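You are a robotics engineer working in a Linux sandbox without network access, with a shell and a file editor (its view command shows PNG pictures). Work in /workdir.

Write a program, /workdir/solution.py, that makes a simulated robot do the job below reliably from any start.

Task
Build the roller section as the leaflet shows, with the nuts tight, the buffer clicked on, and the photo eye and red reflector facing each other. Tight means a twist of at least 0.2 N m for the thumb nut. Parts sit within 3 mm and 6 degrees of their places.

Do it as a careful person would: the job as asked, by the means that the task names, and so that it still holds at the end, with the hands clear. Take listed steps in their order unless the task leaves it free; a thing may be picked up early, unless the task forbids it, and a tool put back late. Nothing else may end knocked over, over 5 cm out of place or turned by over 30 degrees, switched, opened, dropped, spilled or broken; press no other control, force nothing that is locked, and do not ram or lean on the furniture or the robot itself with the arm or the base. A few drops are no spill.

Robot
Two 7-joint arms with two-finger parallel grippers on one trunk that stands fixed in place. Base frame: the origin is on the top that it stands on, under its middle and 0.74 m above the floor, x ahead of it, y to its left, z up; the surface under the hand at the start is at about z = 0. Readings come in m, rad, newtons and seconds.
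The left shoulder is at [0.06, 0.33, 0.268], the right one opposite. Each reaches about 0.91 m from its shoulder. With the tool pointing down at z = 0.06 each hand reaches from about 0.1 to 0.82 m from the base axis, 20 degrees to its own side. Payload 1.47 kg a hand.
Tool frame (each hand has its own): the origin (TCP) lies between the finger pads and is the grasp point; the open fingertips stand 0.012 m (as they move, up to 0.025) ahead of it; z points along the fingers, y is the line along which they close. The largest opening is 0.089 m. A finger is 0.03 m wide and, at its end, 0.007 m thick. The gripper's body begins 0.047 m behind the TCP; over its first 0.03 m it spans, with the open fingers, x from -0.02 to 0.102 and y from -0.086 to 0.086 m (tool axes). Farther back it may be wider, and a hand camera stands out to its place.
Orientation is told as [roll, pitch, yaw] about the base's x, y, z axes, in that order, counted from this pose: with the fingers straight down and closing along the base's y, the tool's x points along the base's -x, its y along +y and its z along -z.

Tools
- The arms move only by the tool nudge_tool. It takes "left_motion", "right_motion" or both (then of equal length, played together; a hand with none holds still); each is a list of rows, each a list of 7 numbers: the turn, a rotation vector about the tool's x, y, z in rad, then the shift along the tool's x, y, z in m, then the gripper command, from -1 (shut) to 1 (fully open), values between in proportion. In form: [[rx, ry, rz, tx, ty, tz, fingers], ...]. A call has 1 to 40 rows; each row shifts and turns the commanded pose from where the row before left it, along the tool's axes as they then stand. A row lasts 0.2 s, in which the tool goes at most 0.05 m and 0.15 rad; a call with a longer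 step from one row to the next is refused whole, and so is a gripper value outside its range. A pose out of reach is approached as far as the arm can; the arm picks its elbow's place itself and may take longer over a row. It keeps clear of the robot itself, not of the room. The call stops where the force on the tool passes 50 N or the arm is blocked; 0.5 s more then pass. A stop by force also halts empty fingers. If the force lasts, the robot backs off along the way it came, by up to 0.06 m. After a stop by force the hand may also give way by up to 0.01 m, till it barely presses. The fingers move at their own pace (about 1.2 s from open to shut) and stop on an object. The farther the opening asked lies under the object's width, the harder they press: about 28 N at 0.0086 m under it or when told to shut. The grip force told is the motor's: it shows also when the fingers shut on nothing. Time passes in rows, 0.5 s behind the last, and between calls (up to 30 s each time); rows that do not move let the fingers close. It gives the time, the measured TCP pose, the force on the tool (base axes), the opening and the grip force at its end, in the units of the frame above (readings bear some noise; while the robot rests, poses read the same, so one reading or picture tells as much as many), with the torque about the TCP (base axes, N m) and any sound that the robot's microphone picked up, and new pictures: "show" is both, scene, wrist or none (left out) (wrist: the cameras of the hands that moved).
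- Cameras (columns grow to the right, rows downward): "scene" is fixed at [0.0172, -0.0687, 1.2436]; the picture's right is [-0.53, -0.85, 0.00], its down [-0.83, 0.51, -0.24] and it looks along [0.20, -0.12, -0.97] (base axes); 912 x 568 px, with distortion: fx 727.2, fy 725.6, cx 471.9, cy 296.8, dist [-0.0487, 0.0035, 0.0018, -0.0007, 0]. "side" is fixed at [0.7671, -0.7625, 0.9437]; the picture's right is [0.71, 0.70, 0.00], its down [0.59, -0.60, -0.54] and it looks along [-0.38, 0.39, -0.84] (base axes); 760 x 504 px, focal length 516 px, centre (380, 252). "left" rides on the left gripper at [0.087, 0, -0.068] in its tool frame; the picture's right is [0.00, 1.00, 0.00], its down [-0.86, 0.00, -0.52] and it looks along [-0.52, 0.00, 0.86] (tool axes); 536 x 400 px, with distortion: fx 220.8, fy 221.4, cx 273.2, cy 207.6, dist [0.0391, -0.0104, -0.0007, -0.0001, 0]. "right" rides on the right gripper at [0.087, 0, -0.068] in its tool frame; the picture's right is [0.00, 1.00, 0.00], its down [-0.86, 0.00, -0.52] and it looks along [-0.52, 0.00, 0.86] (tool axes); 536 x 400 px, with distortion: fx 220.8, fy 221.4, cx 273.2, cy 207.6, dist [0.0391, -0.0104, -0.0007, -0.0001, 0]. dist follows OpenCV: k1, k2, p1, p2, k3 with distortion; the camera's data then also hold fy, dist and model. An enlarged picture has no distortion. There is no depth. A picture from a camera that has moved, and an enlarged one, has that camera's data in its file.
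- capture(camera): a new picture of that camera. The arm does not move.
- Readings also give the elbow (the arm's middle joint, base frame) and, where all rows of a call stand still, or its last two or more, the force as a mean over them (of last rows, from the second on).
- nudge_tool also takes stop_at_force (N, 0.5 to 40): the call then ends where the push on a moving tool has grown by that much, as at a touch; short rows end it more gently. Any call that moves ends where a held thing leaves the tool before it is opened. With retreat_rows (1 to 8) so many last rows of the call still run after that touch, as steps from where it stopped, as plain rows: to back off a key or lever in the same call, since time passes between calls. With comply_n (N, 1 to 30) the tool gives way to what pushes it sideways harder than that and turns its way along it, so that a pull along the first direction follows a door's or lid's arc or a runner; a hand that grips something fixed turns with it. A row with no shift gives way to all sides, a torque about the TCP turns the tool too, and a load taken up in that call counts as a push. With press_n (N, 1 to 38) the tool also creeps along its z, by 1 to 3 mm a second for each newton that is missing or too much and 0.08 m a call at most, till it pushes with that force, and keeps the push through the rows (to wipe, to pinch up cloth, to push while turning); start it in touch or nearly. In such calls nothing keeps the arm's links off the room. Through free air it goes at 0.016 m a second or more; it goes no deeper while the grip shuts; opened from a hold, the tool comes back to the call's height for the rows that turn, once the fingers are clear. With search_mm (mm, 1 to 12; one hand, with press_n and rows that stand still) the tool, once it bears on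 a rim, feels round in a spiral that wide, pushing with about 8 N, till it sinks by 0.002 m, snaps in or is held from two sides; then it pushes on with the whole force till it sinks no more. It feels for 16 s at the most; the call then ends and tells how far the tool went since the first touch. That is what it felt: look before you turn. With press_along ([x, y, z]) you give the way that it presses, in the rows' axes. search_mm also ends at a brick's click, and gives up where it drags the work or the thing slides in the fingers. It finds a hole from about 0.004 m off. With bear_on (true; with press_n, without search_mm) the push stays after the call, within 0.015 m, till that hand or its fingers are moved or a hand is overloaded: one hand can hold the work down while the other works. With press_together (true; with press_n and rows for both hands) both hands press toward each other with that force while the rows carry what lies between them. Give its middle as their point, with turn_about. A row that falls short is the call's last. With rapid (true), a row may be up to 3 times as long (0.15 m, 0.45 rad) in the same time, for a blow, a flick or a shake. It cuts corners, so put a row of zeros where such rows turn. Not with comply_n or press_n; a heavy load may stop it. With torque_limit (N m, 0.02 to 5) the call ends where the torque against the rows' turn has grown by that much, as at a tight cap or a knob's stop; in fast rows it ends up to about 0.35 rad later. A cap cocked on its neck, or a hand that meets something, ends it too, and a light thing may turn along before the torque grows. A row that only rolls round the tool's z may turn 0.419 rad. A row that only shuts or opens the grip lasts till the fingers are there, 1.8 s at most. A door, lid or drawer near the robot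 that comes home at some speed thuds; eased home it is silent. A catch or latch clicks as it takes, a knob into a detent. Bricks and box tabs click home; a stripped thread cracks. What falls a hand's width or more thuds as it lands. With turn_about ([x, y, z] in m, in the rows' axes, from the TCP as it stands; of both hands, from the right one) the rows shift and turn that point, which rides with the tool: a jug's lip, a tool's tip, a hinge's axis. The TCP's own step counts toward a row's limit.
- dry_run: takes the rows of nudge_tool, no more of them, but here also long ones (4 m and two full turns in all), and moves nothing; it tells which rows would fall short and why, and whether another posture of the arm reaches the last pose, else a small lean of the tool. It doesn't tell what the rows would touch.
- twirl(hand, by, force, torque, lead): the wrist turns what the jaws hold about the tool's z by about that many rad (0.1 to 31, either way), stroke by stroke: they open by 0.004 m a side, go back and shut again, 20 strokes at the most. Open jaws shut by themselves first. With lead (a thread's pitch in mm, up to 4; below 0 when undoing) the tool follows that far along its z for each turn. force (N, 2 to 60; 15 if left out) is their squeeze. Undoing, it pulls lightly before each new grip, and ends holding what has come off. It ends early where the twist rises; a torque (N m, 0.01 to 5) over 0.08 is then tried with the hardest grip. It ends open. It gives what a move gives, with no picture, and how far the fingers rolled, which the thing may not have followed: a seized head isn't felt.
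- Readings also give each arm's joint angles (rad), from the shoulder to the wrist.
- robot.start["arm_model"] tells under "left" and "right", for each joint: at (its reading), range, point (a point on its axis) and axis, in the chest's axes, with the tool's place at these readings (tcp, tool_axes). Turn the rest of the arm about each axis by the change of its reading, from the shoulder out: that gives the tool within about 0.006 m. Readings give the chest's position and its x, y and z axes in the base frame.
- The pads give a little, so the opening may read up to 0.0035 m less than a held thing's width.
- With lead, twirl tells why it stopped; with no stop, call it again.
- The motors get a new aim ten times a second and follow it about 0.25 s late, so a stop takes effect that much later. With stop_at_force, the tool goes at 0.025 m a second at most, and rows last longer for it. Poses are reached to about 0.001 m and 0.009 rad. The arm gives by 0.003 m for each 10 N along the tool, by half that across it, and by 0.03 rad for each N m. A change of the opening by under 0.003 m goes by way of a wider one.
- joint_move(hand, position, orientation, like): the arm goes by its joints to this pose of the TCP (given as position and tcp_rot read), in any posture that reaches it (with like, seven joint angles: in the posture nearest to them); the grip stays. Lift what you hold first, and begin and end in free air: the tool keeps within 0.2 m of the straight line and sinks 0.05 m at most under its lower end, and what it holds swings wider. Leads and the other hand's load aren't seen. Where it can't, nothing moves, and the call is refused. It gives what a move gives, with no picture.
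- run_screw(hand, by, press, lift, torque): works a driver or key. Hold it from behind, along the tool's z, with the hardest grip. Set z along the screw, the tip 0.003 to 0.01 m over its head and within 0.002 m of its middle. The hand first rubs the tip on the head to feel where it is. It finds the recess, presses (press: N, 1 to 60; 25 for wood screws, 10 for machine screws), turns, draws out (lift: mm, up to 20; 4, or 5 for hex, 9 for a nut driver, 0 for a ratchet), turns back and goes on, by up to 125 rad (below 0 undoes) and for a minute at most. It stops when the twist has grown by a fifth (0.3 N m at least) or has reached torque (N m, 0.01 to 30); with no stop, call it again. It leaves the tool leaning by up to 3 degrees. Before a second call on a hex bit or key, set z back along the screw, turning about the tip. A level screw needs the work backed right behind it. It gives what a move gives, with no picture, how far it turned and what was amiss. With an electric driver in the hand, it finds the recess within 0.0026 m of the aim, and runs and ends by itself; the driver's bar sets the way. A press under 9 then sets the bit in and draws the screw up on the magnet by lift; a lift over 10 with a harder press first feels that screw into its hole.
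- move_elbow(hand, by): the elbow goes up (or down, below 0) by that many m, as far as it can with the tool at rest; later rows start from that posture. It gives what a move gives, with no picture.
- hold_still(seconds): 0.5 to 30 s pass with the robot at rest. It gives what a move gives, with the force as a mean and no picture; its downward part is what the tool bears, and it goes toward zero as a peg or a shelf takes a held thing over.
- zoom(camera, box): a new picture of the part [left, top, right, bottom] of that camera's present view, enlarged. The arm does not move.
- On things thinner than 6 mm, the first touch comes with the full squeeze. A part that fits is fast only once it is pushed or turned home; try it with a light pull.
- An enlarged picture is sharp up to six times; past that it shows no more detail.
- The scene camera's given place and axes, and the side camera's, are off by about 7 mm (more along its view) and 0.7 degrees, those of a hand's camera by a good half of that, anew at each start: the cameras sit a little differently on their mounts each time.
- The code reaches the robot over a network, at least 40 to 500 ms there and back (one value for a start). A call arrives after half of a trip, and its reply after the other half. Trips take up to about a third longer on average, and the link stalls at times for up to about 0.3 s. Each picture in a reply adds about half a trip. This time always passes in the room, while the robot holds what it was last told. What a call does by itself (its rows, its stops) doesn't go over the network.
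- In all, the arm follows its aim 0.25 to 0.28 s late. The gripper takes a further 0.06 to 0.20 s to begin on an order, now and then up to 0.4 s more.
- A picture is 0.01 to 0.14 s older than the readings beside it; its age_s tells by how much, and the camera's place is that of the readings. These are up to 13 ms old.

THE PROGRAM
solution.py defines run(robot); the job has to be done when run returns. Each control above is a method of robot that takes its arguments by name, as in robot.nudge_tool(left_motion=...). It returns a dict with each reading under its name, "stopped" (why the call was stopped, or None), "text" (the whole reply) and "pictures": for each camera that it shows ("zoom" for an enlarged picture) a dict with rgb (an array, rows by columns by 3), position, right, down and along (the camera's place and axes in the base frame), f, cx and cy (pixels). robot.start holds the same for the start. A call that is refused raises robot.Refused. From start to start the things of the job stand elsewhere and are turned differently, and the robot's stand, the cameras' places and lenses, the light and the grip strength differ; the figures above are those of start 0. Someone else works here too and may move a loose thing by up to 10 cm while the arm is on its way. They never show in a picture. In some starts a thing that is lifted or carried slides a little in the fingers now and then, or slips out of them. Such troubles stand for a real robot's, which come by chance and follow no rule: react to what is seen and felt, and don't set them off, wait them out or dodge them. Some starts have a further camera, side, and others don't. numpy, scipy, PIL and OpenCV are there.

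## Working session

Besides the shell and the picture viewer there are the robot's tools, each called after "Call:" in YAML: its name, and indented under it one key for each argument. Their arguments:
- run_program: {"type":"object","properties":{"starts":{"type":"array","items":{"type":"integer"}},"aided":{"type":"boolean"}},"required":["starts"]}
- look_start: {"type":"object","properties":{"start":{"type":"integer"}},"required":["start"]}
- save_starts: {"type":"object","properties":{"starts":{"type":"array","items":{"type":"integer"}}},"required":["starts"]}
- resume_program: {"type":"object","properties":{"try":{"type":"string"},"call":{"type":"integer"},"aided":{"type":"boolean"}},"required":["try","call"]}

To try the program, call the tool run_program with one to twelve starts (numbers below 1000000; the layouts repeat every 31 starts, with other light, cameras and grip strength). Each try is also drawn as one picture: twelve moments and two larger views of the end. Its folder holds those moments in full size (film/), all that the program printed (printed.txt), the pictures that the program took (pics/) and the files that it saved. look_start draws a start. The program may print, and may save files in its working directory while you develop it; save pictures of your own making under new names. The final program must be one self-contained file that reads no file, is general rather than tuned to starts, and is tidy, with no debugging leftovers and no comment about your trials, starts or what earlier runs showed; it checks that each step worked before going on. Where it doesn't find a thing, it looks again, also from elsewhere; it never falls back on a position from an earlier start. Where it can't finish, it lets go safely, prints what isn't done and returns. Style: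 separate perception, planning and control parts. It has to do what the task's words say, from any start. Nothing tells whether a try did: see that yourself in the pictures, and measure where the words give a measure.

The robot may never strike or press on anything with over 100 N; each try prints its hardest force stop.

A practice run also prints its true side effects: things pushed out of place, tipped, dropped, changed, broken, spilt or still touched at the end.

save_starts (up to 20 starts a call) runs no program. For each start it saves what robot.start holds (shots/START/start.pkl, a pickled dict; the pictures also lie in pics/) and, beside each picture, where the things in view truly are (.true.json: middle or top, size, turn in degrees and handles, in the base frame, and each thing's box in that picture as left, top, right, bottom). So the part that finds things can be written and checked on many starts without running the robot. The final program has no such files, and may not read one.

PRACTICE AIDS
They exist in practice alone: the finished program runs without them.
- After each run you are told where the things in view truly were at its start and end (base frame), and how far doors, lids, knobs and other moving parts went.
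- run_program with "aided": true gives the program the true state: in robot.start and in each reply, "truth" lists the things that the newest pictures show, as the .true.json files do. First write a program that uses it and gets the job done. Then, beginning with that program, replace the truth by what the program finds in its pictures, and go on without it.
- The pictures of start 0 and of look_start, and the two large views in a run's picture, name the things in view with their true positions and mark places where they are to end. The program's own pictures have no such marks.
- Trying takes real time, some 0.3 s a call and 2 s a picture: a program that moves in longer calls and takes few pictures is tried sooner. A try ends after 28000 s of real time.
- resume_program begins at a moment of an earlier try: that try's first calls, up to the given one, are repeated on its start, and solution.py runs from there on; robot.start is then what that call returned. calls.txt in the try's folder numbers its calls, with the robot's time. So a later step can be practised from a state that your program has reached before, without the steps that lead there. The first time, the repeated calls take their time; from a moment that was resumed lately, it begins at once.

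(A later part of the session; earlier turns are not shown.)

```bash
cd /workdir && wc -l src/*.py && cat src/00_header.py src/10_geometry.py src/20_kit.py src/25_robot.py
```

```text
   18 src/00_header.py
  180 src/10_geometry.py
  171 src/20_kit.py
   52 src/25_robot.py
  241 src/30_camera.py
  308 src/32_find.py
   81 src/34_scene.py
  315 src/40_plan.py
  144 src/50_arm.py
  299 src/60_build.py
   69 src/dev_tail.py
   68 src/explore2.py
   36 src/explore_base.py
 1982 total
"""Builds the roller section of the leaflet with two arms.

The file has five parts: geometry, the kit (what the leaflet shows), perception, planning and control.
Lengths are in metres and angles in radians; a pose is a 4 x 4 matrix in the robot's base frame.
"""
import itertools
from dataclasses import dataclass, field
from functools import cached_property, lru_cache

import cv2
import numpy as np
from scipy.ndimage import maximum_filter
from scipy.spatial import ConvexHull
from scipy.spatial.transform import Rotation

HANDS = ("left", "right")
MM = 0.001


# ======================================================================================================================
# Geometry
# ======================================================================================================================

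def pose_of(position=(0.0, 0.0, 0.0), rotation=None):
    pose = np.eye(4)
    pose[:3, 3] = position
    if rotation is not None:
        pose[:3, :3] = rotation
    return pose


def shift(x=0.0, y=0.0, z=0.0):
    return pose_of((x, y, z))


def turn(x=0.0, y=0.0, z=0.0):
    """The pose that turns by this rotation vector."""
    return pose_of(rotation=cv2.Rodrigues(np.array([x, y, z], float))[0])


def flat_pose(x, y, yaw, z=0.0):
    return shift(x, y, z) @ turn(z=yaw)


def twist(values):
    """The pose for three shifts and a rotation vector."""
    return shift(*values[:3]) @ turn(*values[3:6])


def inverse(pose):
    return pose_of(-pose[:3, :3].T @ pose[:3, 3], pose[:3, :3].T)


def moved(pose, points):
    return np.asarray(points) @ pose[:3, :3].T + pose[:3, 3]


def rotation_vector(pose):
    return Rotation.from_matrix(pose[:3, :3]).as_rotvec()


def gap(a, b):
    """Distance and angle between two poses."""
    return float(np.linalg.norm(a[:3, 3] - b[:3, 3])), float(np.linalg.norm(rotation_vector(inverse(a) @ b)))


def yaw_of(pose):
    return float(np.arctan2(pose[1, 0], pose[0, 0]))


def wrapped(angle, period=2 * np.pi):
    return (angle + period / 2) % period - period / 2


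def unit(vectors):
    return vectors / np.maximum(np.linalg.norm(vectors, axis=-1, keepdims=True), 1e-12)


def between(a, b, share):
    """The pose that lies this share of the straight way from a to b."""
    return pose_of(a[:3, 3] + share * (b[:3, 3] - a[:3, 3]), (a @ turn(*share * rotation_vector(inverse(a) @ b)))[:3, :3])


def spaced(a, b, step):
    """Evenly spaced points between a and b, without the ends."""
    count = max(1, round(np.linalg.norm(b - a) / step))
    return a + (np.arange(count)[:, None] + 0.5) / count * (b - a)


class Solid:
    """A convex body. Its tint names the colour it shows; a body that is not drawn gives no edges to look for."""

    def __init__(self, points, tint=None, drawn=True):
        self.points, self.tint, self.drawn = np.asarray(points, float), tint, drawn
        self.hull = ConvexHull(self.points)
        self.planes = self.hull.equations[np.unique(self.hull.equations.round(6), axis=0, return_index=True)[1]]

    def placed(self, pose):
        return Solid(moved(pose, self.points), self.tint, self.drawn)

    def edges(self):
        """Each edge's two ends and the normals of the two faces that meet there."""
        hull = self.hull
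        for face, neighbours in enumerate(hull.neighbors):
            for corner, other in enumerate(neighbours):
                first, second = hull.equations[face, :3], hull.equations[other, :3]
                if other > face and first @ second < 0.9999:
                    a, b = self.points[np.delete(hull.simplices[face], corner)]
                    yield a, b, first, second


def box(xs, ys, zs, tint=None, drawn=True):
    """A box from three ranges in millimetres; a single number is a width about zero."""
    ranges = [(-r / 2, r / 2) if np.isscalar(r) else r for r in (xs, ys, zs)]
    return Solid(np.array(list(itertools.product(*ranges))) * MM, tint, drawn)


def ring(x, y, z, radius, sides=24, phase=0.0):
    """The corners of a level polygon, from millimetres."""
    angles = phase + np.arange(sides) * 2 * np.pi / sides
    return np.column_stack([x + radius * np.cos(angles), y + radius * np.sin(angles), np.full(sides, z)]) * MM


def lathe(x, y, profile, tint=None, sides=24, phase=0.0, drawn=True):
    """An upright convex body from (height, radius) pairs in millimetres."""
    return Solid(np.vstack([ring(x, y, z, radius, sides, phase) for z, radius in profile]), tint, drawn)


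class Shape:
    """A rigid thing made of solids and flat outlines, sampled along its edges and over its faces."""

    def __init__(self, solids, outlines=(), step=2 * MM):
        self.solids = list(solids)
        self.planes = np.vstack([solid.planes for solid in self.solids])
        self.first_planes = np.cumsum([0] + [len(solid.planes) for solid in self.solids[:-1]])
        self.corners = np.vstack([solid.points for solid in self.solids])
        self.low, self.high = self.corners.min(axis=0), self.corners.max(axis=0)
        self.middle, self.radius = (self.low + self.high) / 2, np.linalg.norm(self.high - self.low) / 2
        self._sample_edges(outlines, step)
        self._sample_faces(step)

    def _sample_edges(self, outlines, step):
        lines = [edge for solid in self.solids if solid.drawn for edge in solid.edges()]
        for corners, normal in outlines:
            lines += [(a, b, normal, normal) for a, b in zip(corners, np.roll(corners, -1, axis=0))]
        rows = [np.concatenate([point, unit(b - a), first, second])
                for a, b, first, second in lines for point in spaced(a, b, step)]
        rows = np.array(rows).reshape(-1, 12)
        points, _, first, second = np.split(rows, 4, axis=1)
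        outside = self.distance(points + 0.1 * MM * (first + second)) > 0
        across = 0.1 * MM * (first - second)
        seam = outside & (np.minimum(self.distance(points + across), self.distance(points - across)) < -0.01 * MM)
        buried = self.distance(points) < -0.1 * MM
        self.edge_points, self.tangents, self.first, self.second = np.split(rows[~seam & ~buried], 4, axis=1)
        bend = (self.first * self.second).sum(axis=1)
        self.sharp = (bend < 0.6) | (bend > 0.9999)
        self.edge_weights = np.ones(len(self.sharp))

    def _sample_faces(self, step):
        random = np.random.default_rng(0)
        points, normals, tints = [], [], []
        for solid in self.solids:
            triangles = solid.points[solid.hull.simplices]
            areas = np.linalg.norm(np.cross(triangles[:, 1] - triangles[:, 0], triangles[:, 2] - triangles[:, 0]), axis=1)
            count = int(np.clip(areas.sum() / (2 * step) ** 2, 12, 600))
            chosen = random.choice(len(areas), count, p=areas / areas.sum())
            points.append(np.einsum("nk,nkd->nd", random.dirichlet([1, 1, 1], count), triangles[chosen]))
            normals.append(solid.hull.equations[chosen, :3])
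            tints += [solid.tint or ""] * count
        self.face_points, self.face_normals, self.face_tints = np.vstack(points), np.vstack(normals), np.array(tints)

    @cached_property
    def skin(self):
        """Points spread over the whole surface."""
        points = np.vstack([self.corners, self.edge_points, self.face_points])
        return points[np.unique(np.round(points / (3 * MM)), axis=0, return_index=True)[1]]

    def _heights(self, points):
        return points @ self.planes[:, :3].T + self.planes[:, 3]

    def distance(self, points):
        """A lower bound of the points' distance, below zero inside."""
        return np.maximum.reduceat(self._heights(points), self.first_planes, axis=1).min(axis=1)

    def hides(self, points, eye, margin):
        """Which points lie behind this shape, grown by the margin, as seen from the eye."""
        sight = points - eye
        along = np.clip((sight @ (self.middle - eye)) / (sight * sight).sum(axis=1), 0.0, 1.0)
        near = np.linalg.norm(eye + along[:, None] * sight - self.middle, axis=1) < self.radius + abs(margin)
        hidden = np.zeros(len(points), bool)
        if near.any():
            at_point = self._heights(points[near]) - margin
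            rate = self._heights(eye) - margin - at_point
            crossing = -at_point / np.where(np.abs(rate) < 1e-12, 1e-12, rate)
            enter = np.maximum.reduceat(np.where(rate < 0, crossing, 0.0), self.first_planes, axis=1)
            leave = np.minimum.reduceat(np.where(rate >= 0, crossing, 1.0), self.first_planes, axis=1)
            hidden[near] = (np.maximum(enter, 0.0) < np.minimum(leave, 1.0)).any(axis=1)
        return hidden

# ======================================================================================================================
# The kit: shapes in millimetres, and the places that the leaflet gives them
# ======================================================================================================================

UP = np.array([0.0, 0.0, 1.0])
PLATE_TOP, STUD_TOP, PIN_TOP, POST_TOP = 10, 77, 41, 91
RAIL_MIDDLE, RAIL_SIDE, HOLE_REACH = -16.5, 70, 145
SLOTS = tuple(46 * (k - 2.5) for k in range(6))
STUDS = tuple((RAIL_MIDDLE + end * HOLE_REACH, side * RAIL_SIDE) for end in (-1, 1) for side in (1, -1))
POST_AT, POST_SIDE, PIN_AT, PIN_SIDE = 29.5, 98, 166.5, 25
ARROW = np.array([(-137, -99.5), (-47, -99.5), (-47, -107), (-17, -96.5), (-47, -86), (-47, -93.5), (-137, -93.5)]) * MM
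ARROW_OUTLINE = [(np.array([(x, y, 10.3 * MM) for x, y in ARROW]), UP)]
SQUARE = dict(sides=4, phase=np.pi / 4)


def holes(places, radius, half_height, **polygon):
    """The mouths of upright through holes."""
    return [(ring(x, 0, side * half_height, radius, **polygon), side * UP) for x in places for side in (1, -1)]


def lying(solid):
    """An upright body laid along x."""
    return solid.placed(turn(y=np.pi / 2))


def plate_shape():
    solids = [box(362.4, 223.4, (0, PLATE_TOP), "plain"), box((-137, -25), (-99, -94), (PLATE_TOP, 10.2), "red", False)]
    solids += [lathe(x, y, [(PLATE_TOP, 3), (STUD_TOP - 1, 3), (STUD_TOP, 2)], sides=16) for x, y in STUDS]
    for side in (1, -1):
        solids.append(lathe(PIN_AT, side * PIN_SIDE, [(PLATE_TOP, 3), (PIN_TOP - 5, 3), (PIN_TOP, 1.5)], sides=16))
        solids.append(lathe(POST_AT, side * POST_SIDE, [(PLATE_TOP, 5.66), (POST_TOP - 5, 5.66), (POST_TOP, 2.8)], **SQUARE))
    return Shape(solids, ARROW_OUTLINE, step=4 * MM)


def rail_shape():
    solids = [box(316, 16, (-18, 5), "black")]
    walls = [(-158, 0)] + [(x + side * 4.5, side) for x in SLOTS for side in (-1, 1)] + [(158, 0)]
    for ends in zip(walls[::2], walls[1::2]):
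        corners = [(x + side * chamfer, y, z) for x, side in ends for z, chamfer in ((5, 0), (14, 0), (18, 2.6))
                   for y in (-8, 8)]
        solids.append(Solid(np.array(corners) * MM, "black"))
    return Shape(solids, holes((-HOLE_REACH, HOLE_REACH), 4, 18, sides=12), step=3 * MM)


def roller_shape(tint):
    """A steel roller's sides mirror the table, so they count for less than its ends and its axle."""
    shape = Shape([lying(lathe(0, 0, [(-59.5, 14.5), (-58, 16), (58, 16), (59.5, 14.5)], tint, sides=32)),
                   lying(lathe(0, 0, [(-60, 12.8), (60, 12.8)])),
                   lying(lathe(0, 0, [(-75.6, 3.3), (-74.9, 4), (74.9, 4), (75.6, 3.3)], sides=12))], step=2.5 * MM)
    if tint == "steel":
        shape.edge_weights[np.abs(shape.edge_points[:, 0]) < 57.9 * MM] = 0.25
    return shape


def socketed(*solids):
    """A part that goes onto a post. Its off-centre hole tells its heading, so the hole's edges count for more."""
    shape = Shape(solids, holes((0,), 6.5, 11, **SQUARE), 1.5 * MM)
    shape.edge_weights[np.abs(shape.edge_points[:, :2]).max(axis=1) < 5 * MM] = 4.0
    return shape


def rack_shape():
    solids = [box(290, (y - 6, y + 6), (0, 6), "wood") for y in (-40, 40)]
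    solids += [box((x - 4, x + 4), 68, (0, 6), "wood") for x in (-139, 139)]
    solids += [box((46.4 * k - 6, 46.4 * k + 6), (y - 6, y + 6), (6, 18), "wood") for k in range(-3, 4) for y in (-40, 40)]
    return Shape(solids, step=4 * MM)


BOARD = shift(z=3 * MM) @ turn(y=np.radians(-60))


def leaflet_shape():
    """The board leans back along x from its lower edge, over a flat foot."""
    return Shape([box((0, 300), 420, (-3, 0), "plain").placed(BOARD), box((0, 200), 420, (0, 3))], step=6 * MM)


def spins(count):
    return [turn(z=2 * np.pi * k / count) for k in range(count)]


FLIP = turn(x=np.pi)
ON_SIDE, ON_END = [turn(x=np.pi / 2)], [turn(y=np.pi / 2)]


@dataclass(frozen=True, eq=False)
class Kind:
    """A sort of thing.

    spin: how many turns about its upright axis look alike; flips: whether it is the same upside down;
    fallen: how else it can lie; depth: how far the fingertips reach past its middle; offsets: where along it
    it may be gripped; enough: the share of its outline that has to be in view to know it; clarity: how plainly its
    outline shows in a picture.
    """
    name: str
    count: int
    shape: Shape
    tint: str
    spin: int = 2
    flips: bool = False
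    fallen: tuple = ()
    depth: float = 0.0
    offsets: tuple = (0.0,)
    enough: float = 0.6
    clarity: float = 0.92


PLATE = Kind("bed plate", 1, plate_shape(), "plain", spin=1, enough=0.3)
LEAFLET = Kind("leaflet", 1, leaflet_shape(), "plain", spin=1, enough=0.2)
RACK = Kind("roller rack", 1, rack_shape(), "wood", enough=0.3, clarity=0.7)
LONG_OFFSETS, ROLLER_OFFSETS = (0.0, 0.023, -0.023, 0.046, -0.046), (0.0, 0.014, -0.014, 0.028, -0.028)
RAIL = Kind("side rail", 2, rail_shape(), "black", fallen=(*ON_SIDE, FLIP), depth=11 * MM, offsets=LONG_OFFSETS)
BAR = Kind("guide bar", 2, Shape([box(316, 16, 18, "yellow")], holes((-HOLE_REACH, HOLE_REACH), 4, 9, sides=12), 3 * MM),
           "yellow", flips=True, fallen=(*ON_SIDE,), depth=1 * MM, offsets=LONG_OFFSETS)
STEEL_ROLLER = Kind("steel roller", 4, roller_shape("steel"), "steel", depth=11 * MM, offsets=ROLLER_OFFSETS, clarity=0.75)
HIGHLIGHT = (box(120, 18, (-4, 16), "shiny"), box(152, 6, 8, "shiny"))
RED_ROLLER = Kind("red roller", 2, roller_shape("red"), "red", depth=11 * MM, offsets=ROLLER_OFFSETS, clarity=0.85)
NUT = Kind("thumb nut", 4, Shape([lathe(0, 0, [(-6, 13.7), (6, 13.7)], "gold")], holes((0,), 3.3, 6, sides=12), 1.5 * MM),
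           "gold", spin=12, flips=True, fallen=(*ON_SIDE,), depth=2.5 * MM, clarity=0.8)
STOP = Kind("end stop", 1, Shape([box(84, 14, 62, "blue")], holes((-PIN_SIDE, PIN_SIDE), 4, 31, sides=12)),
            "blue", flips=True, fallen=(*ON_SIDE, *ON_END), offsets=(0.0, 0.015, -0.015))
BUFFER = Kind("buffer", 1, Shape([box(72, 24.4, (3, 10), "black"), box(72, (7.2, 12.2), (-10, 3), "black"),
                                  box(72, (-12.2, -7.2), (-10, 3), "black")], step=1.5 * MM),
              "black", fallen=(*ON_SIDE, *ON_END, FLIP), depth=6 * MM, offsets=(0.0, 0.012, -0.012))
SLEEVE = Kind("post sleeve", 2, Shape([box(19.6, 19.6, 56, "grey")], holes((0,), 6.5, 28, **SQUARE), 1.5 * MM),
              "grey", spin=4, flips=True, fallen=(*ON_SIDE,))
EYE = Kind("photo eye", 1, socketed(box((-9.6, 16.2), 21.8, 22, "orange"), lying(lathe(0, 0, [(16.2, 8), (24.4, 8)], "black"))),
           "orange", spin=1, flips=True, fallen=(*ON_SIDE, *ON_END, turn(y=-np.pi / 2)), depth=7 * MM)
REFLECTOR = Kind("reflector", 1, socketed(box((-9.6, 16), 29.8, 22, "white"), box((16, 18.4), 26, 18, "red")),
                 "white", spin=1, flips=True, fallen=(*ON_SIDE, *ON_END, turn(y=-np.pi / 2)), depth=7 * MM)
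ROLLERS = (RED_ROLLER, STEEL_ROLLER)
PARTS = (RAIL, BAR, *ROLLERS, STOP, BUFFER, EYE, REFLECTOR, SLEEVE, NUT)
RACK_LEVEL, SLOT_PITCH = 6 * MM, 46.2 * MM


@dataclass(frozen=True, eq=False)
class Step:
    """A part's place on the plate, and how far above that place it first meets what it goes onto."""
    name: str
    kind: Kind
    place: np.ndarray
    entry: float


def leaflet_steps():
    """The leaflet's steps in their order. The plate's x runs along its arrow, which lies on its side of negative y."""
    def steps(kind, entry, *places):
        return [Step(kind.name + (f" {number}" if len(places) > 1 else ""), kind,
                     flat_pose(x * MM, y * MM, np.radians(yaw), z * MM), entry * MM)
                for number, (x, y, z, yaw) in enumerate(places, 1)]

    rollers = [Step(f"{kind.name} in slot {number}", kind, flat_pose((RAIL_MIDDLE + slot) * MM, 0, np.pi / 2, 38 * MM), 24 * MM)
               for number, (slot, kind) in enumerate(zip(SLOTS, [STEEL_ROLLER] * 3 + [RED_ROLLER, STEEL_ROLLER, RED_ROLLER]), 1)]
    return (*steps(RAIL, STUD_TOP - PLATE_TOP, (RAIL_MIDDLE, RAIL_SIDE, 28, 0), (RAIL_MIDDLE, -RAIL_SIDE, 28, 0)), *rollers,
            *steps(BAR, STUD_TOP - 46, (RAIL_MIDDLE, RAIL_SIDE, 55, 0), (RAIL_MIDDLE, -RAIL_SIDE, 55, 0)),
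            *steps(NUT, STUD_TOP - 64, *((x, y, 70, 0) for x, y in STUDS)),
            *steps(STOP, PIN_TOP - PLATE_TOP, (PIN_AT, 0, 41, 90)), *steps(BUFFER, 13, (PIN_AT, 0, 69, 90)),
            *steps(SLEEVE, POST_TOP - PLATE_TOP, (POST_AT, POST_SIDE, 38, 0), (POST_AT, -POST_SIDE, 38, 0)),
            *steps(EYE, POST_TOP - 66, (POST_AT, -POST_SIDE, 77, 90)), *steps(REFLECTOR, POST_TOP - 66, (POST_AT, POST_SIDE, 77, -90)))


STEPS = leaflet_steps()


@lru_cache(maxsize=None)
def assembly_kind(steps):
    """The plate with these steps' parts on it, as one thing."""
    solids = PLATE.shape.solids + [solid.placed(step.place) for step in steps for solid in step.kind.shape.solids]
    return Kind("assembly", 1, Shape(solids, ARROW_OUTLINE, step=4 * MM), "plain", spin=1, enough=0.1)


# ======================================================================================================================
# The robot's body
# ======================================================================================================================

WIDEST = 88.9 * MM
FINGERS_DOWN = np.diag([-1.0, 1.0, -1.0, 1.0])
SHOULDERS = {"left": np.array([0.06, 0.33, 0.268]), "right": np.array([0.06, -0.33, 0.268])}
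OUTWARD = {"left": 1, "right": -1}
WRIST_BEHIND, WRIST_ASIDE = 0.247, 0.076
FINGER_BOXES = 4
CAMERA_MOUNT = shift(0.087, 0.0, -0.0675) @ turn(y=-0.5434) @ turn(z=np.pi / 2)


def other(hand):
    return HANDS[1 - HANDS.index(hand)]


def tip_reach(opening):
    """How far the fingertips stand ahead of the TCP."""
    return np.sqrt(0.055 ** 2 - (opening / 2 - 0.009) ** 2) - 0.030


@lru_cache(maxsize=None)
def hand_boxes(opening_mm):
    """The hand as boxes, each a lower and an upper corner in the tool's axes: the fingers first, then the rest."""
    half, tip = opening_mm / 2, tip_reach(opening_mm * MM) / MM
    side = [((-15, 15), (half, half + 11), (tip - 38, tip)), ((-15, 15), (half, half + 24), (tip - 52, tip - 38)),
            ((-18, 18), (half, 50 + 0.6 * half), (-50, tip - 52))]
    sides = [ranges for x, (y0, y1), z in side for ranges in ((x, (y0, y1), z), (x, (-y1, -y0), z))]
    body = [((-27, 27), (-60 - 0.6 * half, 60 + 0.6 * half), (-85, -47)), ((-40, 40), (-54, 54), (-170, -85)),
            ((-58, -34), (-15, 15), (-120, -80)), ((20, 113), (-20, 20), (-104, -62)), ((-46, 46), (-46, 46), (-300, -170))]
    return np.array(sides + body).transpose(0, 2, 1) * MM


@lru_cache(maxsize=None)
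def finger_shape(opening_mm):
    """The parts of the hand that its own camera sees."""
    return Shape([box(*corners.T / MM) for corners in hand_boxes(opening_mm)[:7]], step=0.05)


def stand_shape():
    solids = [lathe(0, 0, [(0, 53), (48, 53)], sides=12), lathe(0, 0, [(48, 30), (80, 30)], sides=8),
              box((-110, 76), 60, (78, 100)), lathe(-7, 0, [(100, 20), (700, 20)], sides=8)]
    for x, y, _ in np.array(list(SHOULDERS.values())) / MM:
        solids += [lathe(x, y, [(0, 66), (16, 66)], sides=12), lathe(x, y, [(16, 53), (330, 53)], sides=12)]
    return Shape(solids, step=6 * MM)


STAND = stand_shape()
SHOULDER_SWEEP = Shape([lathe(x / MM, y / MM, [(170, 115), (620, 115)], sides=12) for x, y, _ in SHOULDERS.values()], step=0.01)
```

```bash
cd /workdir && cat src/40_plan.py src/50_arm.py
```

```text
# ======================================================================================================================
# Planning: reach, clearance, routes, and which hand takes which part where
# ======================================================================================================================

TRAVEL_HEIGHT, LONG_PART_HEIGHT, SURVEY_HEIGHT, LOWEST_HOVER = 0.17, 0.25, 0.36, 0.145
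ROW_SHIFT, ROW_TURN = 0.045, 0.14
MOST_ROLL = 2.6
AMPLE = 0.03


def to_polar(hand, tool):
    """The tool's reach, bearing and height about the shoulder, the wrist's roll, and the tool's lean (two numbers)."""
    offset = tool[:2, 3] - SHOULDERS[hand][:2]
    bearing = np.arctan2(offset[1], offset[0])
    local = turn(z=-bearing) @ tool @ FINGERS_DOWN
    lean = unit(np.cross(UP, local[:3, 2])) * np.arccos(np.clip(local[2, 2], -1.0, 1.0))
    return np.array([np.linalg.norm(offset), bearing, tool[2, 3], wrapped(yaw_of(turn(*-lean) @ local) - np.pi), *lean[:2]])


def from_polar(hand, polar):
    reach, bearing, height, roll, *lean = polar
    return flat_pose(*SHOULDERS[hand][:2], bearing, height) @ shift(reach) @ turn(*lean) @ turn(z=roll + np.pi) @ FINGERS_DOWN


def stretch(hand, tool):
    """How far the wrist is from the shoulder."""
    wrist = tool[:3, 3] - WRIST_BEHIND * tool[:3, 2] - SHOULDERS[hand]
    along = wrist @ tool[:3, 2]
    return float(np.hypot(along, np.linalg.norm(wrist - along * tool[:3, 2]) - WRIST_ASIDE))


def in_reach(hand, tool):
    return 0.15 < stretch(hand, tool) < 0.615


def strain(hand, tool):
    """A cost for poses near the limits of the arm, infinite beyond them."""
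    _, bearing, _, roll, *_ = to_polar(hand, tool)
    if not in_reach(hand, tool) or abs(roll) > MOST_ROLL or abs(bearing) > 2.0:
        return np.inf
    length = stretch(hand, tool)
    return 0.1 * abs(roll) + 2 * max(0.0, abs(roll) - 2.1) + 15 * max(0.0, length - 0.55, 0.2 - length)


def hover_over(hand, tool, kind):
    """Where the hand waits and looks before it goes to this pose, or None if it can't get high enough."""
    hover = tool @ shift(z=-0.1)
    for height in np.arange(LONG_PART_HEIGHT if kind in (RAIL, BAR) else TRAVEL_HEIGHT, LOWEST_HOVER, -0.02):
        hover[2, 3] = height
        if in_reach(hand, hover):
            return hover
    return None


class Room:
    """The things in the way, as points."""

    def __init__(self, things, shapes=(STAND,)):
        self.points = np.vstack([shape.skin for shape in shapes] + [moved(thing.pose, thing.kind.shape.skin) for thing in things])

    def clearances(self, pose, boxes):
        """How far each of the boxes (lower and upper corners in this pose's axes) is from things and from the table."""
        middles, halves = boxes.mean(axis=1), (boxes[:, 1] - boxes[:, 0]) / 2
        heights = moved(pose, middles)[:, 2] - halves @ np.abs(pose[2, :3])
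        local = moved(inverse(pose), self.points[self.points[:, 2] > heights.min() - AMPLE])
        local = local[((local > boxes[:, 0].min(axis=0) - AMPLE) & (local < boxes[:, 1].max(axis=0) + AMPLE)).all(axis=1)]
        outside = np.maximum(np.abs(local[:, None] - middles) - halves, 0.0)
        return np.sqrt((outside * outside).sum(axis=2).min(axis=0, initial=AMPLE ** 2)), heights

    def round_hand(self, tool, opening):
        """The clearance of the fingers, and that of the rest of the hand."""
        distances, heights = self.clearances(tool, hand_boxes(round(opening / MM)))
        fingers = distances[:FINGER_BOXES].min() if heights[:FINGER_BOXES].min() > 0.9 * MM else 0.0
        return fingers, min(distances[FINGER_BOXES:].min(), heights[FINGER_BOXES:].min())

    def round_part(self, kind, pose):
        return self.clearances(pose, np.array([[kind.shape.low, kind.shape.high]]))[0][0]


SHOULDER_ROOM = Room([], [SHOULDER_SWEEP])


def route(room, hand, start, end, opening, load=None):
    """Tool poses between two polar ones along which the hand and its load keep clear, or None."""
    def clearance(tool):
        if not in_reach(hand, tool):
            return 0.0
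        spaces = [*room.round_hand(tool, opening)]
        if load:
            spaces += [each.round_part(load.kind, tool @ inverse(load.hold)) for each in (room, SHOULDER_ROOM)]
        return min(spaces)

    wanted = max(3 * MM, min([16 * MM] + [clearance(from_polar(hand, polar)) - 2 * MM for polar in (start, end)]))
    for height, reach, rolls in itertools.product((0.0, 0.23, 0.3, SURVEY_HEIGHT), (None, 0.45, 0.33), range(3)):
        first, last = start.copy(), end.copy()
        for corner in (first, last):
            corner[0], corner[2] = reach or corner[0], max(corner[2], height)
        middle = (first + last) / 2
        middle[3] = (middle[3], start[3], end[3])[rolls]
        poses = polar_path(hand, [start, first, middle, last, end])
        if all(clearance(tool) >= wanted for tool in poses[:-1]):
            return poses
    return None


def polar_path(hand, corners):
    """Tool poses a row apart along straight lines in polar coordinates."""
    poses = []
    for a, b in zip(corners, corners[1:]):
        change = b - a
        rows = max(np.linalg.norm([change[0], change[1] * max(a[0], b[0]), change[2]]) / ROW_SHIFT,
                   np.linalg.norm([change[1] + change[3], *change[4:]]) / ROW_TURN)
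        count = int(np.ceil(rows * 1.02 - 1e-6))
        poses += [from_polar(hand, a + change * (k + 1) / count) for k in range(count)]
    return poses or [from_polar(hand, corners[-1])]


def upright(kind, pose):
    return pose[2, 2] > 0.9 or (kind.flips and pose[2, 2] < -0.9)


def extent(kind, pose, direction):
    """Where a part in this pose begins and ends along a direction."""
    along = moved(pose, kind.shape.corners) @ direction
    return along.min(), along.max()


def closing_directions(kind, pose):
    """The level directions along which the fingers can close on a part, each with a cost."""
    if upright(kind, pose) and kind.spin >= 4:
        return [((pose @ spin)[:3, 1], 0.0) for spin in spins(kind.spin)]
    return [(way * pose[:3, axis], 0.0 if axis == 1 else 1.0) for axis in range(3) for way in (1, -1)
            if abs(pose[2, axis]) < 0.5 and kind.shape.high[axis] - kind.shape.low[axis] < WIDEST - 4 * MM]


def quarter_turns(kind, pose, most=3):
    """How often a part must be picked up and laid on another face before it stands upright."""
    if upright(kind, pose):
        return 0
    if most == 0 or np.ptp(extent(kind, pose, UP)) > 0.1:
        return np.inf
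    return 1 + min((quarter_turns(kind, turn(*direction * np.pi / 2) @ pose, most - 1)
                    for direction, _ in closing_directions(kind, pose)), default=np.inf)


@dataclass(eq=False)
class Grasp:
    """A way to hold a part: hold is the tool's pose in the part's axes, and tip the quarter turn that is to follow."""
    kind: Kind
    hold: np.ndarray
    width: float
    cost: float
    tip: float = 0.0


def grasp_on(kind, pose, closing, lean, offset, tip=0.0):
    """The grasp with the fingers closing along this direction and leaning about it, or None if the pads would miss.

    The fingers are raised where they would touch the ground, now or after the part is tipped."""
    axes = pose_of(rotation=np.column_stack([np.cross(closing, -UP), closing, -UP])) @ turn(y=lean)
    across, forward = axes[:3, 0], axes[:3, 2]
    near, far = extent(kind, pose, closing)
    depth = kind.depth if lean == 0 and upright(kind, pose) else max(kind.depth, 7 * MM)
    tips = pose[:3, 3] + closing * ((near + far) / 2 - pose[:3, 3] @ closing) + depth * forward + offset * across
    for up in (UP, turn(*-tip * closing)[:3, 2]):
        lowest = tips @ up - 0.015 * abs(across @ up)
        tips = tips + up * max(0.0, extent(kind, pose, up)[0] + 2 * MM - lowest)
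    tool = shift(*(tips - tip_reach(far - near) * forward)) @ axes
    skin = moved(inverse(tool) @ pose, kind.shape.skin)
    if (tip_reach(far - near) - skin[np.abs(skin[:, 0]) < 0.012, 2]).max(initial=0.0) < 7 * MM:
        return None
    return Grasp(kind, inverse(pose) @ tool, far - near, 3 * abs(lean) * (tip == 0) + 50 * abs(offset), tip)


def grasps_on(thing, leaning):
    """The grasps from above; with leaning, those from a slant. A fallen part gets those that bring it nearer upright."""
    kind, pose = thing.kind, thing.pose
    turns = quarter_turns(kind, pose)
    for closing, cost in closing_directions(kind, pose):
        closing = unit(closing * (1, 1, 0))
        if turns == 0:
            offsets = kind.offsets if cost == 0 else (0.0,)
            ways = itertools.product(np.radians([-30, -15, 15, 30, 45] if leaning else [0]), offsets, [0.0])
        else:
            ways = [(np.radians(lean) - max(tip, 0.0), 0.0, tip) for tip in (np.pi / 2, -np.pi / 2) for lean in (55, 62)
                    if leaning and quarter_turns(kind, turn(*closing * tip) @ pose) < turns]
        for lean, offset, tip in ways:
            grasp = grasp_on(kind, pose, closing, lean, offset, tip)
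            if grasp:
                grasp.cost += cost
                yield grasp


@dataclass(eq=False)
class Access:
    """How a hand gets to a tool pose: from which hover, and how wide its fingers are there when they are open."""
    hand: str
    tool: np.ndarray
    hover: np.ndarray
    opening: float
    cost: float


@dataclass(eq=False)
class Transfer:
    """One hand takes a thing and brings it to a target pose: its place, or a spot from which it can go on."""
    thing: Thing
    grasp: Grasp
    pick: Access
    put: Access
    target: np.ndarray
    final: bool

    @property
    def cost(self):
        return self.grasp.cost + self.pick.cost + self.put.cost


PICK_GAPS, RELEASE_GAPS = (12 * MM, 8 * MM, 5 * MM, 3.5 * MM), (5 * MM, 2.5 * MM)


def access(room, hand, grasp, pose, gaps, least):
    """The way to a part in this pose with the best of the fingers' gaps, or None where there is no room for it."""
    tool = pose @ grasp.hold
    cost, hover = strain(hand, tool), hover_over(hand, tool, grasp.kind)
    if cost == np.inf or hover is None:
        return None
    openings = [min(WIDEST, grasp.width + 2 * gap_) for gap_ in gaps]
    (fingers, body), opening = max(((room.round_hand(tool, opening), opening) for opening in openings),
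                                   key=lambda entry: min(entry[0][0], entry[0][1] / 3))
    if fingers < least or body < 5 * MM:
        return None
    for above in (shift(z=0.03) @ tool, shift(z=0.06) @ tool, hover):
        spaces = room.round_hand(above, opening)
        if spaces[0] < least or spaces[1] < 5 * MM:
            return None
        body = min(body, spaces[1])
    crowding = 3 * max(0.0, 1 - fingers / (4 * least)) + 3 * max(0.0, 1 - body / (20 * MM))
    crowding += 2 * (SHOULDER_ROOM.round_hand(tool, opening)[1] < 2 * MM)
    return Access(hand, tool, hover, opening, cost + crowding)


class Planner:
    """Lists the transfers that bring a step's part to its place, or nearer to it, the best first."""

    def __init__(self, scene, step, busy_hand):
        self.scene, self.step, self.busy_hand = scene, step, busy_hand
        self.room = Room(scene.things)
        self.parts = [thing for thing in scene.loose if thing.kind is step.kind]
        self.places = [scene.plate.pose @ step.place @ spin for spin in spins(step.kind.spin)]
        self._placings = {}

    def transfers(self):
        yield from self._best_first(self._direct(thing, self.room) for thing in self.parts)
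        for leaning in (False, True):
            picks = [(thing, grasp, pick) for thing in self.parts for grasp in grasps_on(thing, leaning)
                     for pick in self._picks(thing, grasp, self.room)]
            for thing, grasp, pick in sorted(picks, key=lambda entry: entry[1].cost + entry[2].cost):
                yield from itertools.islice(self.set_downs(thing, grasp, pick), 1)

    def _best_first(self, groups):
        return sorted((transfer for group in groups for transfer in group),
                      key=lambda transfer: transfer.cost + 0.3 * (transfer.pick.hand != self.busy_hand))

    @staticmethod
    def _picks(thing, grasp, room):
        return filter(None, (access(room, hand, grasp, thing.pose, PICK_GAPS, 2 * MM) for hand in HANDS))

    def placing(self, hand, grasp, place):
        key = hand, (place @ grasp.hold).round(4).tobytes()
        if key not in self._placings:
            self._placings[key] = access(self.room, hand, grasp, place, RELEASE_GAPS, 0.6 * MM)
        return self._placings[key]

    def _direct(self, thing, room):
        """The transfers that take a part straight to its place, one for each grasp and hand."""
        for grasp in grasps_on(thing, False):
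            for hand in HANDS:
                puts = [(put, place) for place in self.places for put in [self.placing(hand, grasp, place)] if put]
                pick = puts and access(room, hand, grasp, thing.pose, PICK_GAPS, 2 * MM)
                if pick:
                    yield Transfer(thing, grasp, pick, *min(puts, key=lambda entry: entry[0].cost), True)

    def set_downs(self, thing, grasp, pick):
        """The transfers to free spots on the table from which a hand can go on."""
        kind, others = thing.kind, self.scene.without(thing)
        attitude = turn(*pick.tool[:3, 1] * grasp.tip) @ pose_of(rotation=thing.pose[:3, :3])
        for target in itertools.islice(self._spots(others, kind, attitude, pick.hand, grasp), 40):
            there = Thing(kind, standing(kind, target))
            room = Room(others + [there])
            put = access(room, pick.hand, grasp, target, RELEASE_GAPS[:1], 2 * MM)
            if put and (not upright(kind, target) or any(onward.cost < 6 for onward in self._direct(there, room))):
                yield Transfer(thing, grasp, pick, put, target, False)

    def _spots(self, others, kind, attitude, hand, grasp):
        """Poses of a part on the table, those with the most room and the easiest reach first."""
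        area = Map((0.1, max(self.scene.table.low[1] + 0.05, -0.6)), (0.62, min(self.scene.table.high[1] - 0.05, 0.6)), 4 * MM)
        free = area.free_space(Room(others).points)
        hands = [each for each in HANDS if in_reach(each, shift(z=0.1) @ self.places[0] @ FINGERS_DOWN)]
        places = np.array(list(itertools.product(*(np.arange(low, high, 0.02) for low, high in zip(area.low, area.high)))))
        reaches = {each: np.linalg.norm(places - SHOULDERS[each][:2], axis=1) for each in HANDS}
        awkward = {each: 15 * np.maximum(np.abs(reach - 0.43) - 0.13, 0.0) for each, reach in reaches.items()}
        costs = awkward[hand] + np.min([awkward[each] for each in hands or HANDS], axis=0)
        found = []
        for yaw in np.arange(0, 2 * np.pi, np.pi / 8):
            rest = turn(z=yaw - yaw_of(attitude @ grasp.hold)) @ laid(kind, attitude)
            outline = moved(rest, kind.shape.skin[::max(1, len(kind.shape.skin) // 120)])[:, :2]
            spaces = sample(free, (places[:, None] + outline - area.low) / area.cell, cv2.BORDER_CONSTANT).min(axis=1)
            total = np.where(spaces > 0.012, costs + 40 * np.maximum(0.06 - spaces, 0.0), np.inf)
            for index in np.argsort(total)[:8]:
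                target = shift(*places[index]) @ rest
                found.append((total[index] + strain(hand, target @ grasp.hold), target))
        return [target for cost, target in sorted(found, key=lambda entry: entry[0]) if cost < np.inf]


# ======================================================================================================================
# Control: one arm
# ======================================================================================================================

SHUT = -1.0
MOST_ROWS = 40


class Trouble(Exception):
    """Something did not go as planned; the step may be tried again."""


class Link:
    """The robot and its latest readings."""

    def __init__(self, robot):
        self.robot, self.reading = robot, robot.start

    def call(self, name, **arguments):
        """Calls a control that gives readings, and returns why it stopped, if it did."""
        self.reading = getattr(self.robot, name)(**arguments)
        return self.reading["stopped"]


class Arm:
    def __init__(self, link, hand):
        self.link, self.hand, self.camera = link, hand, Camera()
        self.lens = link.robot.start["pictures"][hand]
        self.aim, self.grip = self.pose, self._grip_for(self.opening)

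    def _read(self, name):
        return self.link.reading[f"{self.hand}_{name}"]

    @property
    def pose(self):
        return pose_of(self._read("position"), Rotation.from_euler("xyz", self._read("tcp_rot")).as_matrix()) @ FINGERS_DOWN

    @property
    def opening(self):
        return self._read("opening")

    @property
    def polar(self):
        """The polar pose, with the roll counted the way the last joint has really turned."""
        polar = to_polar(self.hand, self.pose)
        joint = OUTWARD[self.hand] * self._read("joint angles")[6]
        polar[3] = joint + wrapped(polar[3] - joint)
        return polar

    @staticmethod
    def _grip_for(opening):
        return float(np.clip(2 * opening / WIDEST - 1, SHUT, 1.0))

    def _rows(self, poses, longest=ROW_SHIFT, widest=ROW_TURN):
        """Rows through the poses. They start from the measured pose, which takes out the error of the last move."""
        here = between(self.aim, self.pose, 0.5)
        here[:3, 3] = self.pose[:3, 3]
        rows = []
        for pose in poses:
            distance, angle = gap(here, pose)
            count, start = max(1, int(np.ceil(max(distance / longest, angle / widest) - 0.05))), here
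            for k in range(count):
                there = between(start, pose, (k + 1) / count)
                change = inverse(here) @ there
                rows.append([*map(float, rotation_vector(change)), *map(float, change[:3, 3]), self.grip])
                here = there
        return rows

    def _still(self, count):
        return [[0.0] * 6 + [self.grip]] * count

    def _play(self, rows, **options):
        for first in range(0, len(rows), MOST_ROWS):
            stopped = self.link.call("nudge_tool", **{f"{self.hand}_motion": rows[first:first + MOST_ROWS]}, **options)
            if stopped:
                self.aim = self.pose
                return stopped
        return None

    def reaches(self, poses):
        """Asks the robot whether the tool can go through these poses from where it is."""
        rows = self._rows(poses, np.inf, np.inf)
        return f"{self.hand} hand would fall short" not in self.link.robot.dry_run(**{f"{self.hand}_motion": rows})

    def move(self, *poses):
        """Goes through the poses in free air."""
        stopped = self._play(self._rows(poses) + self._still(2))
        distance, angle = gap(self.pose, poses[-1])
        if stopped or distance > 0.015 or angle > 0.08:
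            self.aim = self.pose
            raise Trouble(f"the {self.hand} arm did not get where it should ({stopped or 'it fell short'})")
        self.aim = poses[-1]

    def settle(self, *poses, tolerance=0.7 * MM):
        """Goes through the poses and corrects the last one until it is met."""
        self.move(*poses)
        for _ in range(3):
            if np.linalg.norm((self.pose - poses[-1])[:2, 3]) < tolerance and gap(self.pose, poses[-1])[1] < 0.007:
                break
            self.move(poses[-1])

    def lower(self, height, force):
        """Goes straight down to this height, or till it meets this force. Tells how far above the height it ended."""
        goal = between(self.aim, self.pose, 0.5)
        goal[:3, 3] = (*self.pose[:2, 3], height)
        if not self._play(self._rows([goal], 0.01) + self._still(1), stop_at_force=force):
            self.aim = goal
        return self.pose[2, 3] - height

    def lift(self, distance):
        self.move(shift(z=distance) @ pose_of(self.pose[:3, 3], self.aim[:3, :3]))

    def press(self, force, rows=2, **options):
        """Pushes straight down with this force."""
        stopped = self._play(self._still(rows), press_n=force, press_along=(-self.pose[2, :3]).tolist(), **options)
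        self.aim = self.pose
        return stopped

    def set_opening(self, opening, wait=True):
        """Without wait, the fingers go there during the next move."""
        self.grip = self._grip_for(opening)
        if wait:
            self._play(self._still(2))

    def twirl(self, torque, lead):
        stopped = self.link.call("twirl", hand=self.hand, by=31, force=15, torque=torque, lead=lead)
        self.aim, self.grip = self.pose, self._grip_for(self.opening)
        return stopped

    def look(self, points=None):
        """An enlarged view of these points, or else of the table under the hand."""
        size = np.array(self.lens["rgb"].shape[1::-1])
        centre = np.array([self.lens["cx"], self.lens["cy"]])
        middle, half = np.array([size[0] / 2, 0.0]), size / 3.6
        if points is not None:
            local = moved(inverse(self.pose @ self.camera.mount), points)
            pixels = np.clip(local[:, :2] / np.maximum(local[:, 2:], 0.01) * self.lens["f"] + centre, 0, size)
            middle = (pixels.min(axis=0) + pixels.max(axis=0)) / 2
            half = size / 2 * np.clip(((np.ptp(pixels, axis=0) + 50) / size).max(), 0.3, 0.85)
        middle = np.clip(middle, half, size - half)
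        reply = self.link.robot.zoom(camera=self.hand, box=[round(float(edge)) for edge in (*(middle - half), *(middle + half))])
        return View(reply["pictures"]["zoom"], self.camera, self.pose, self.opening)
```

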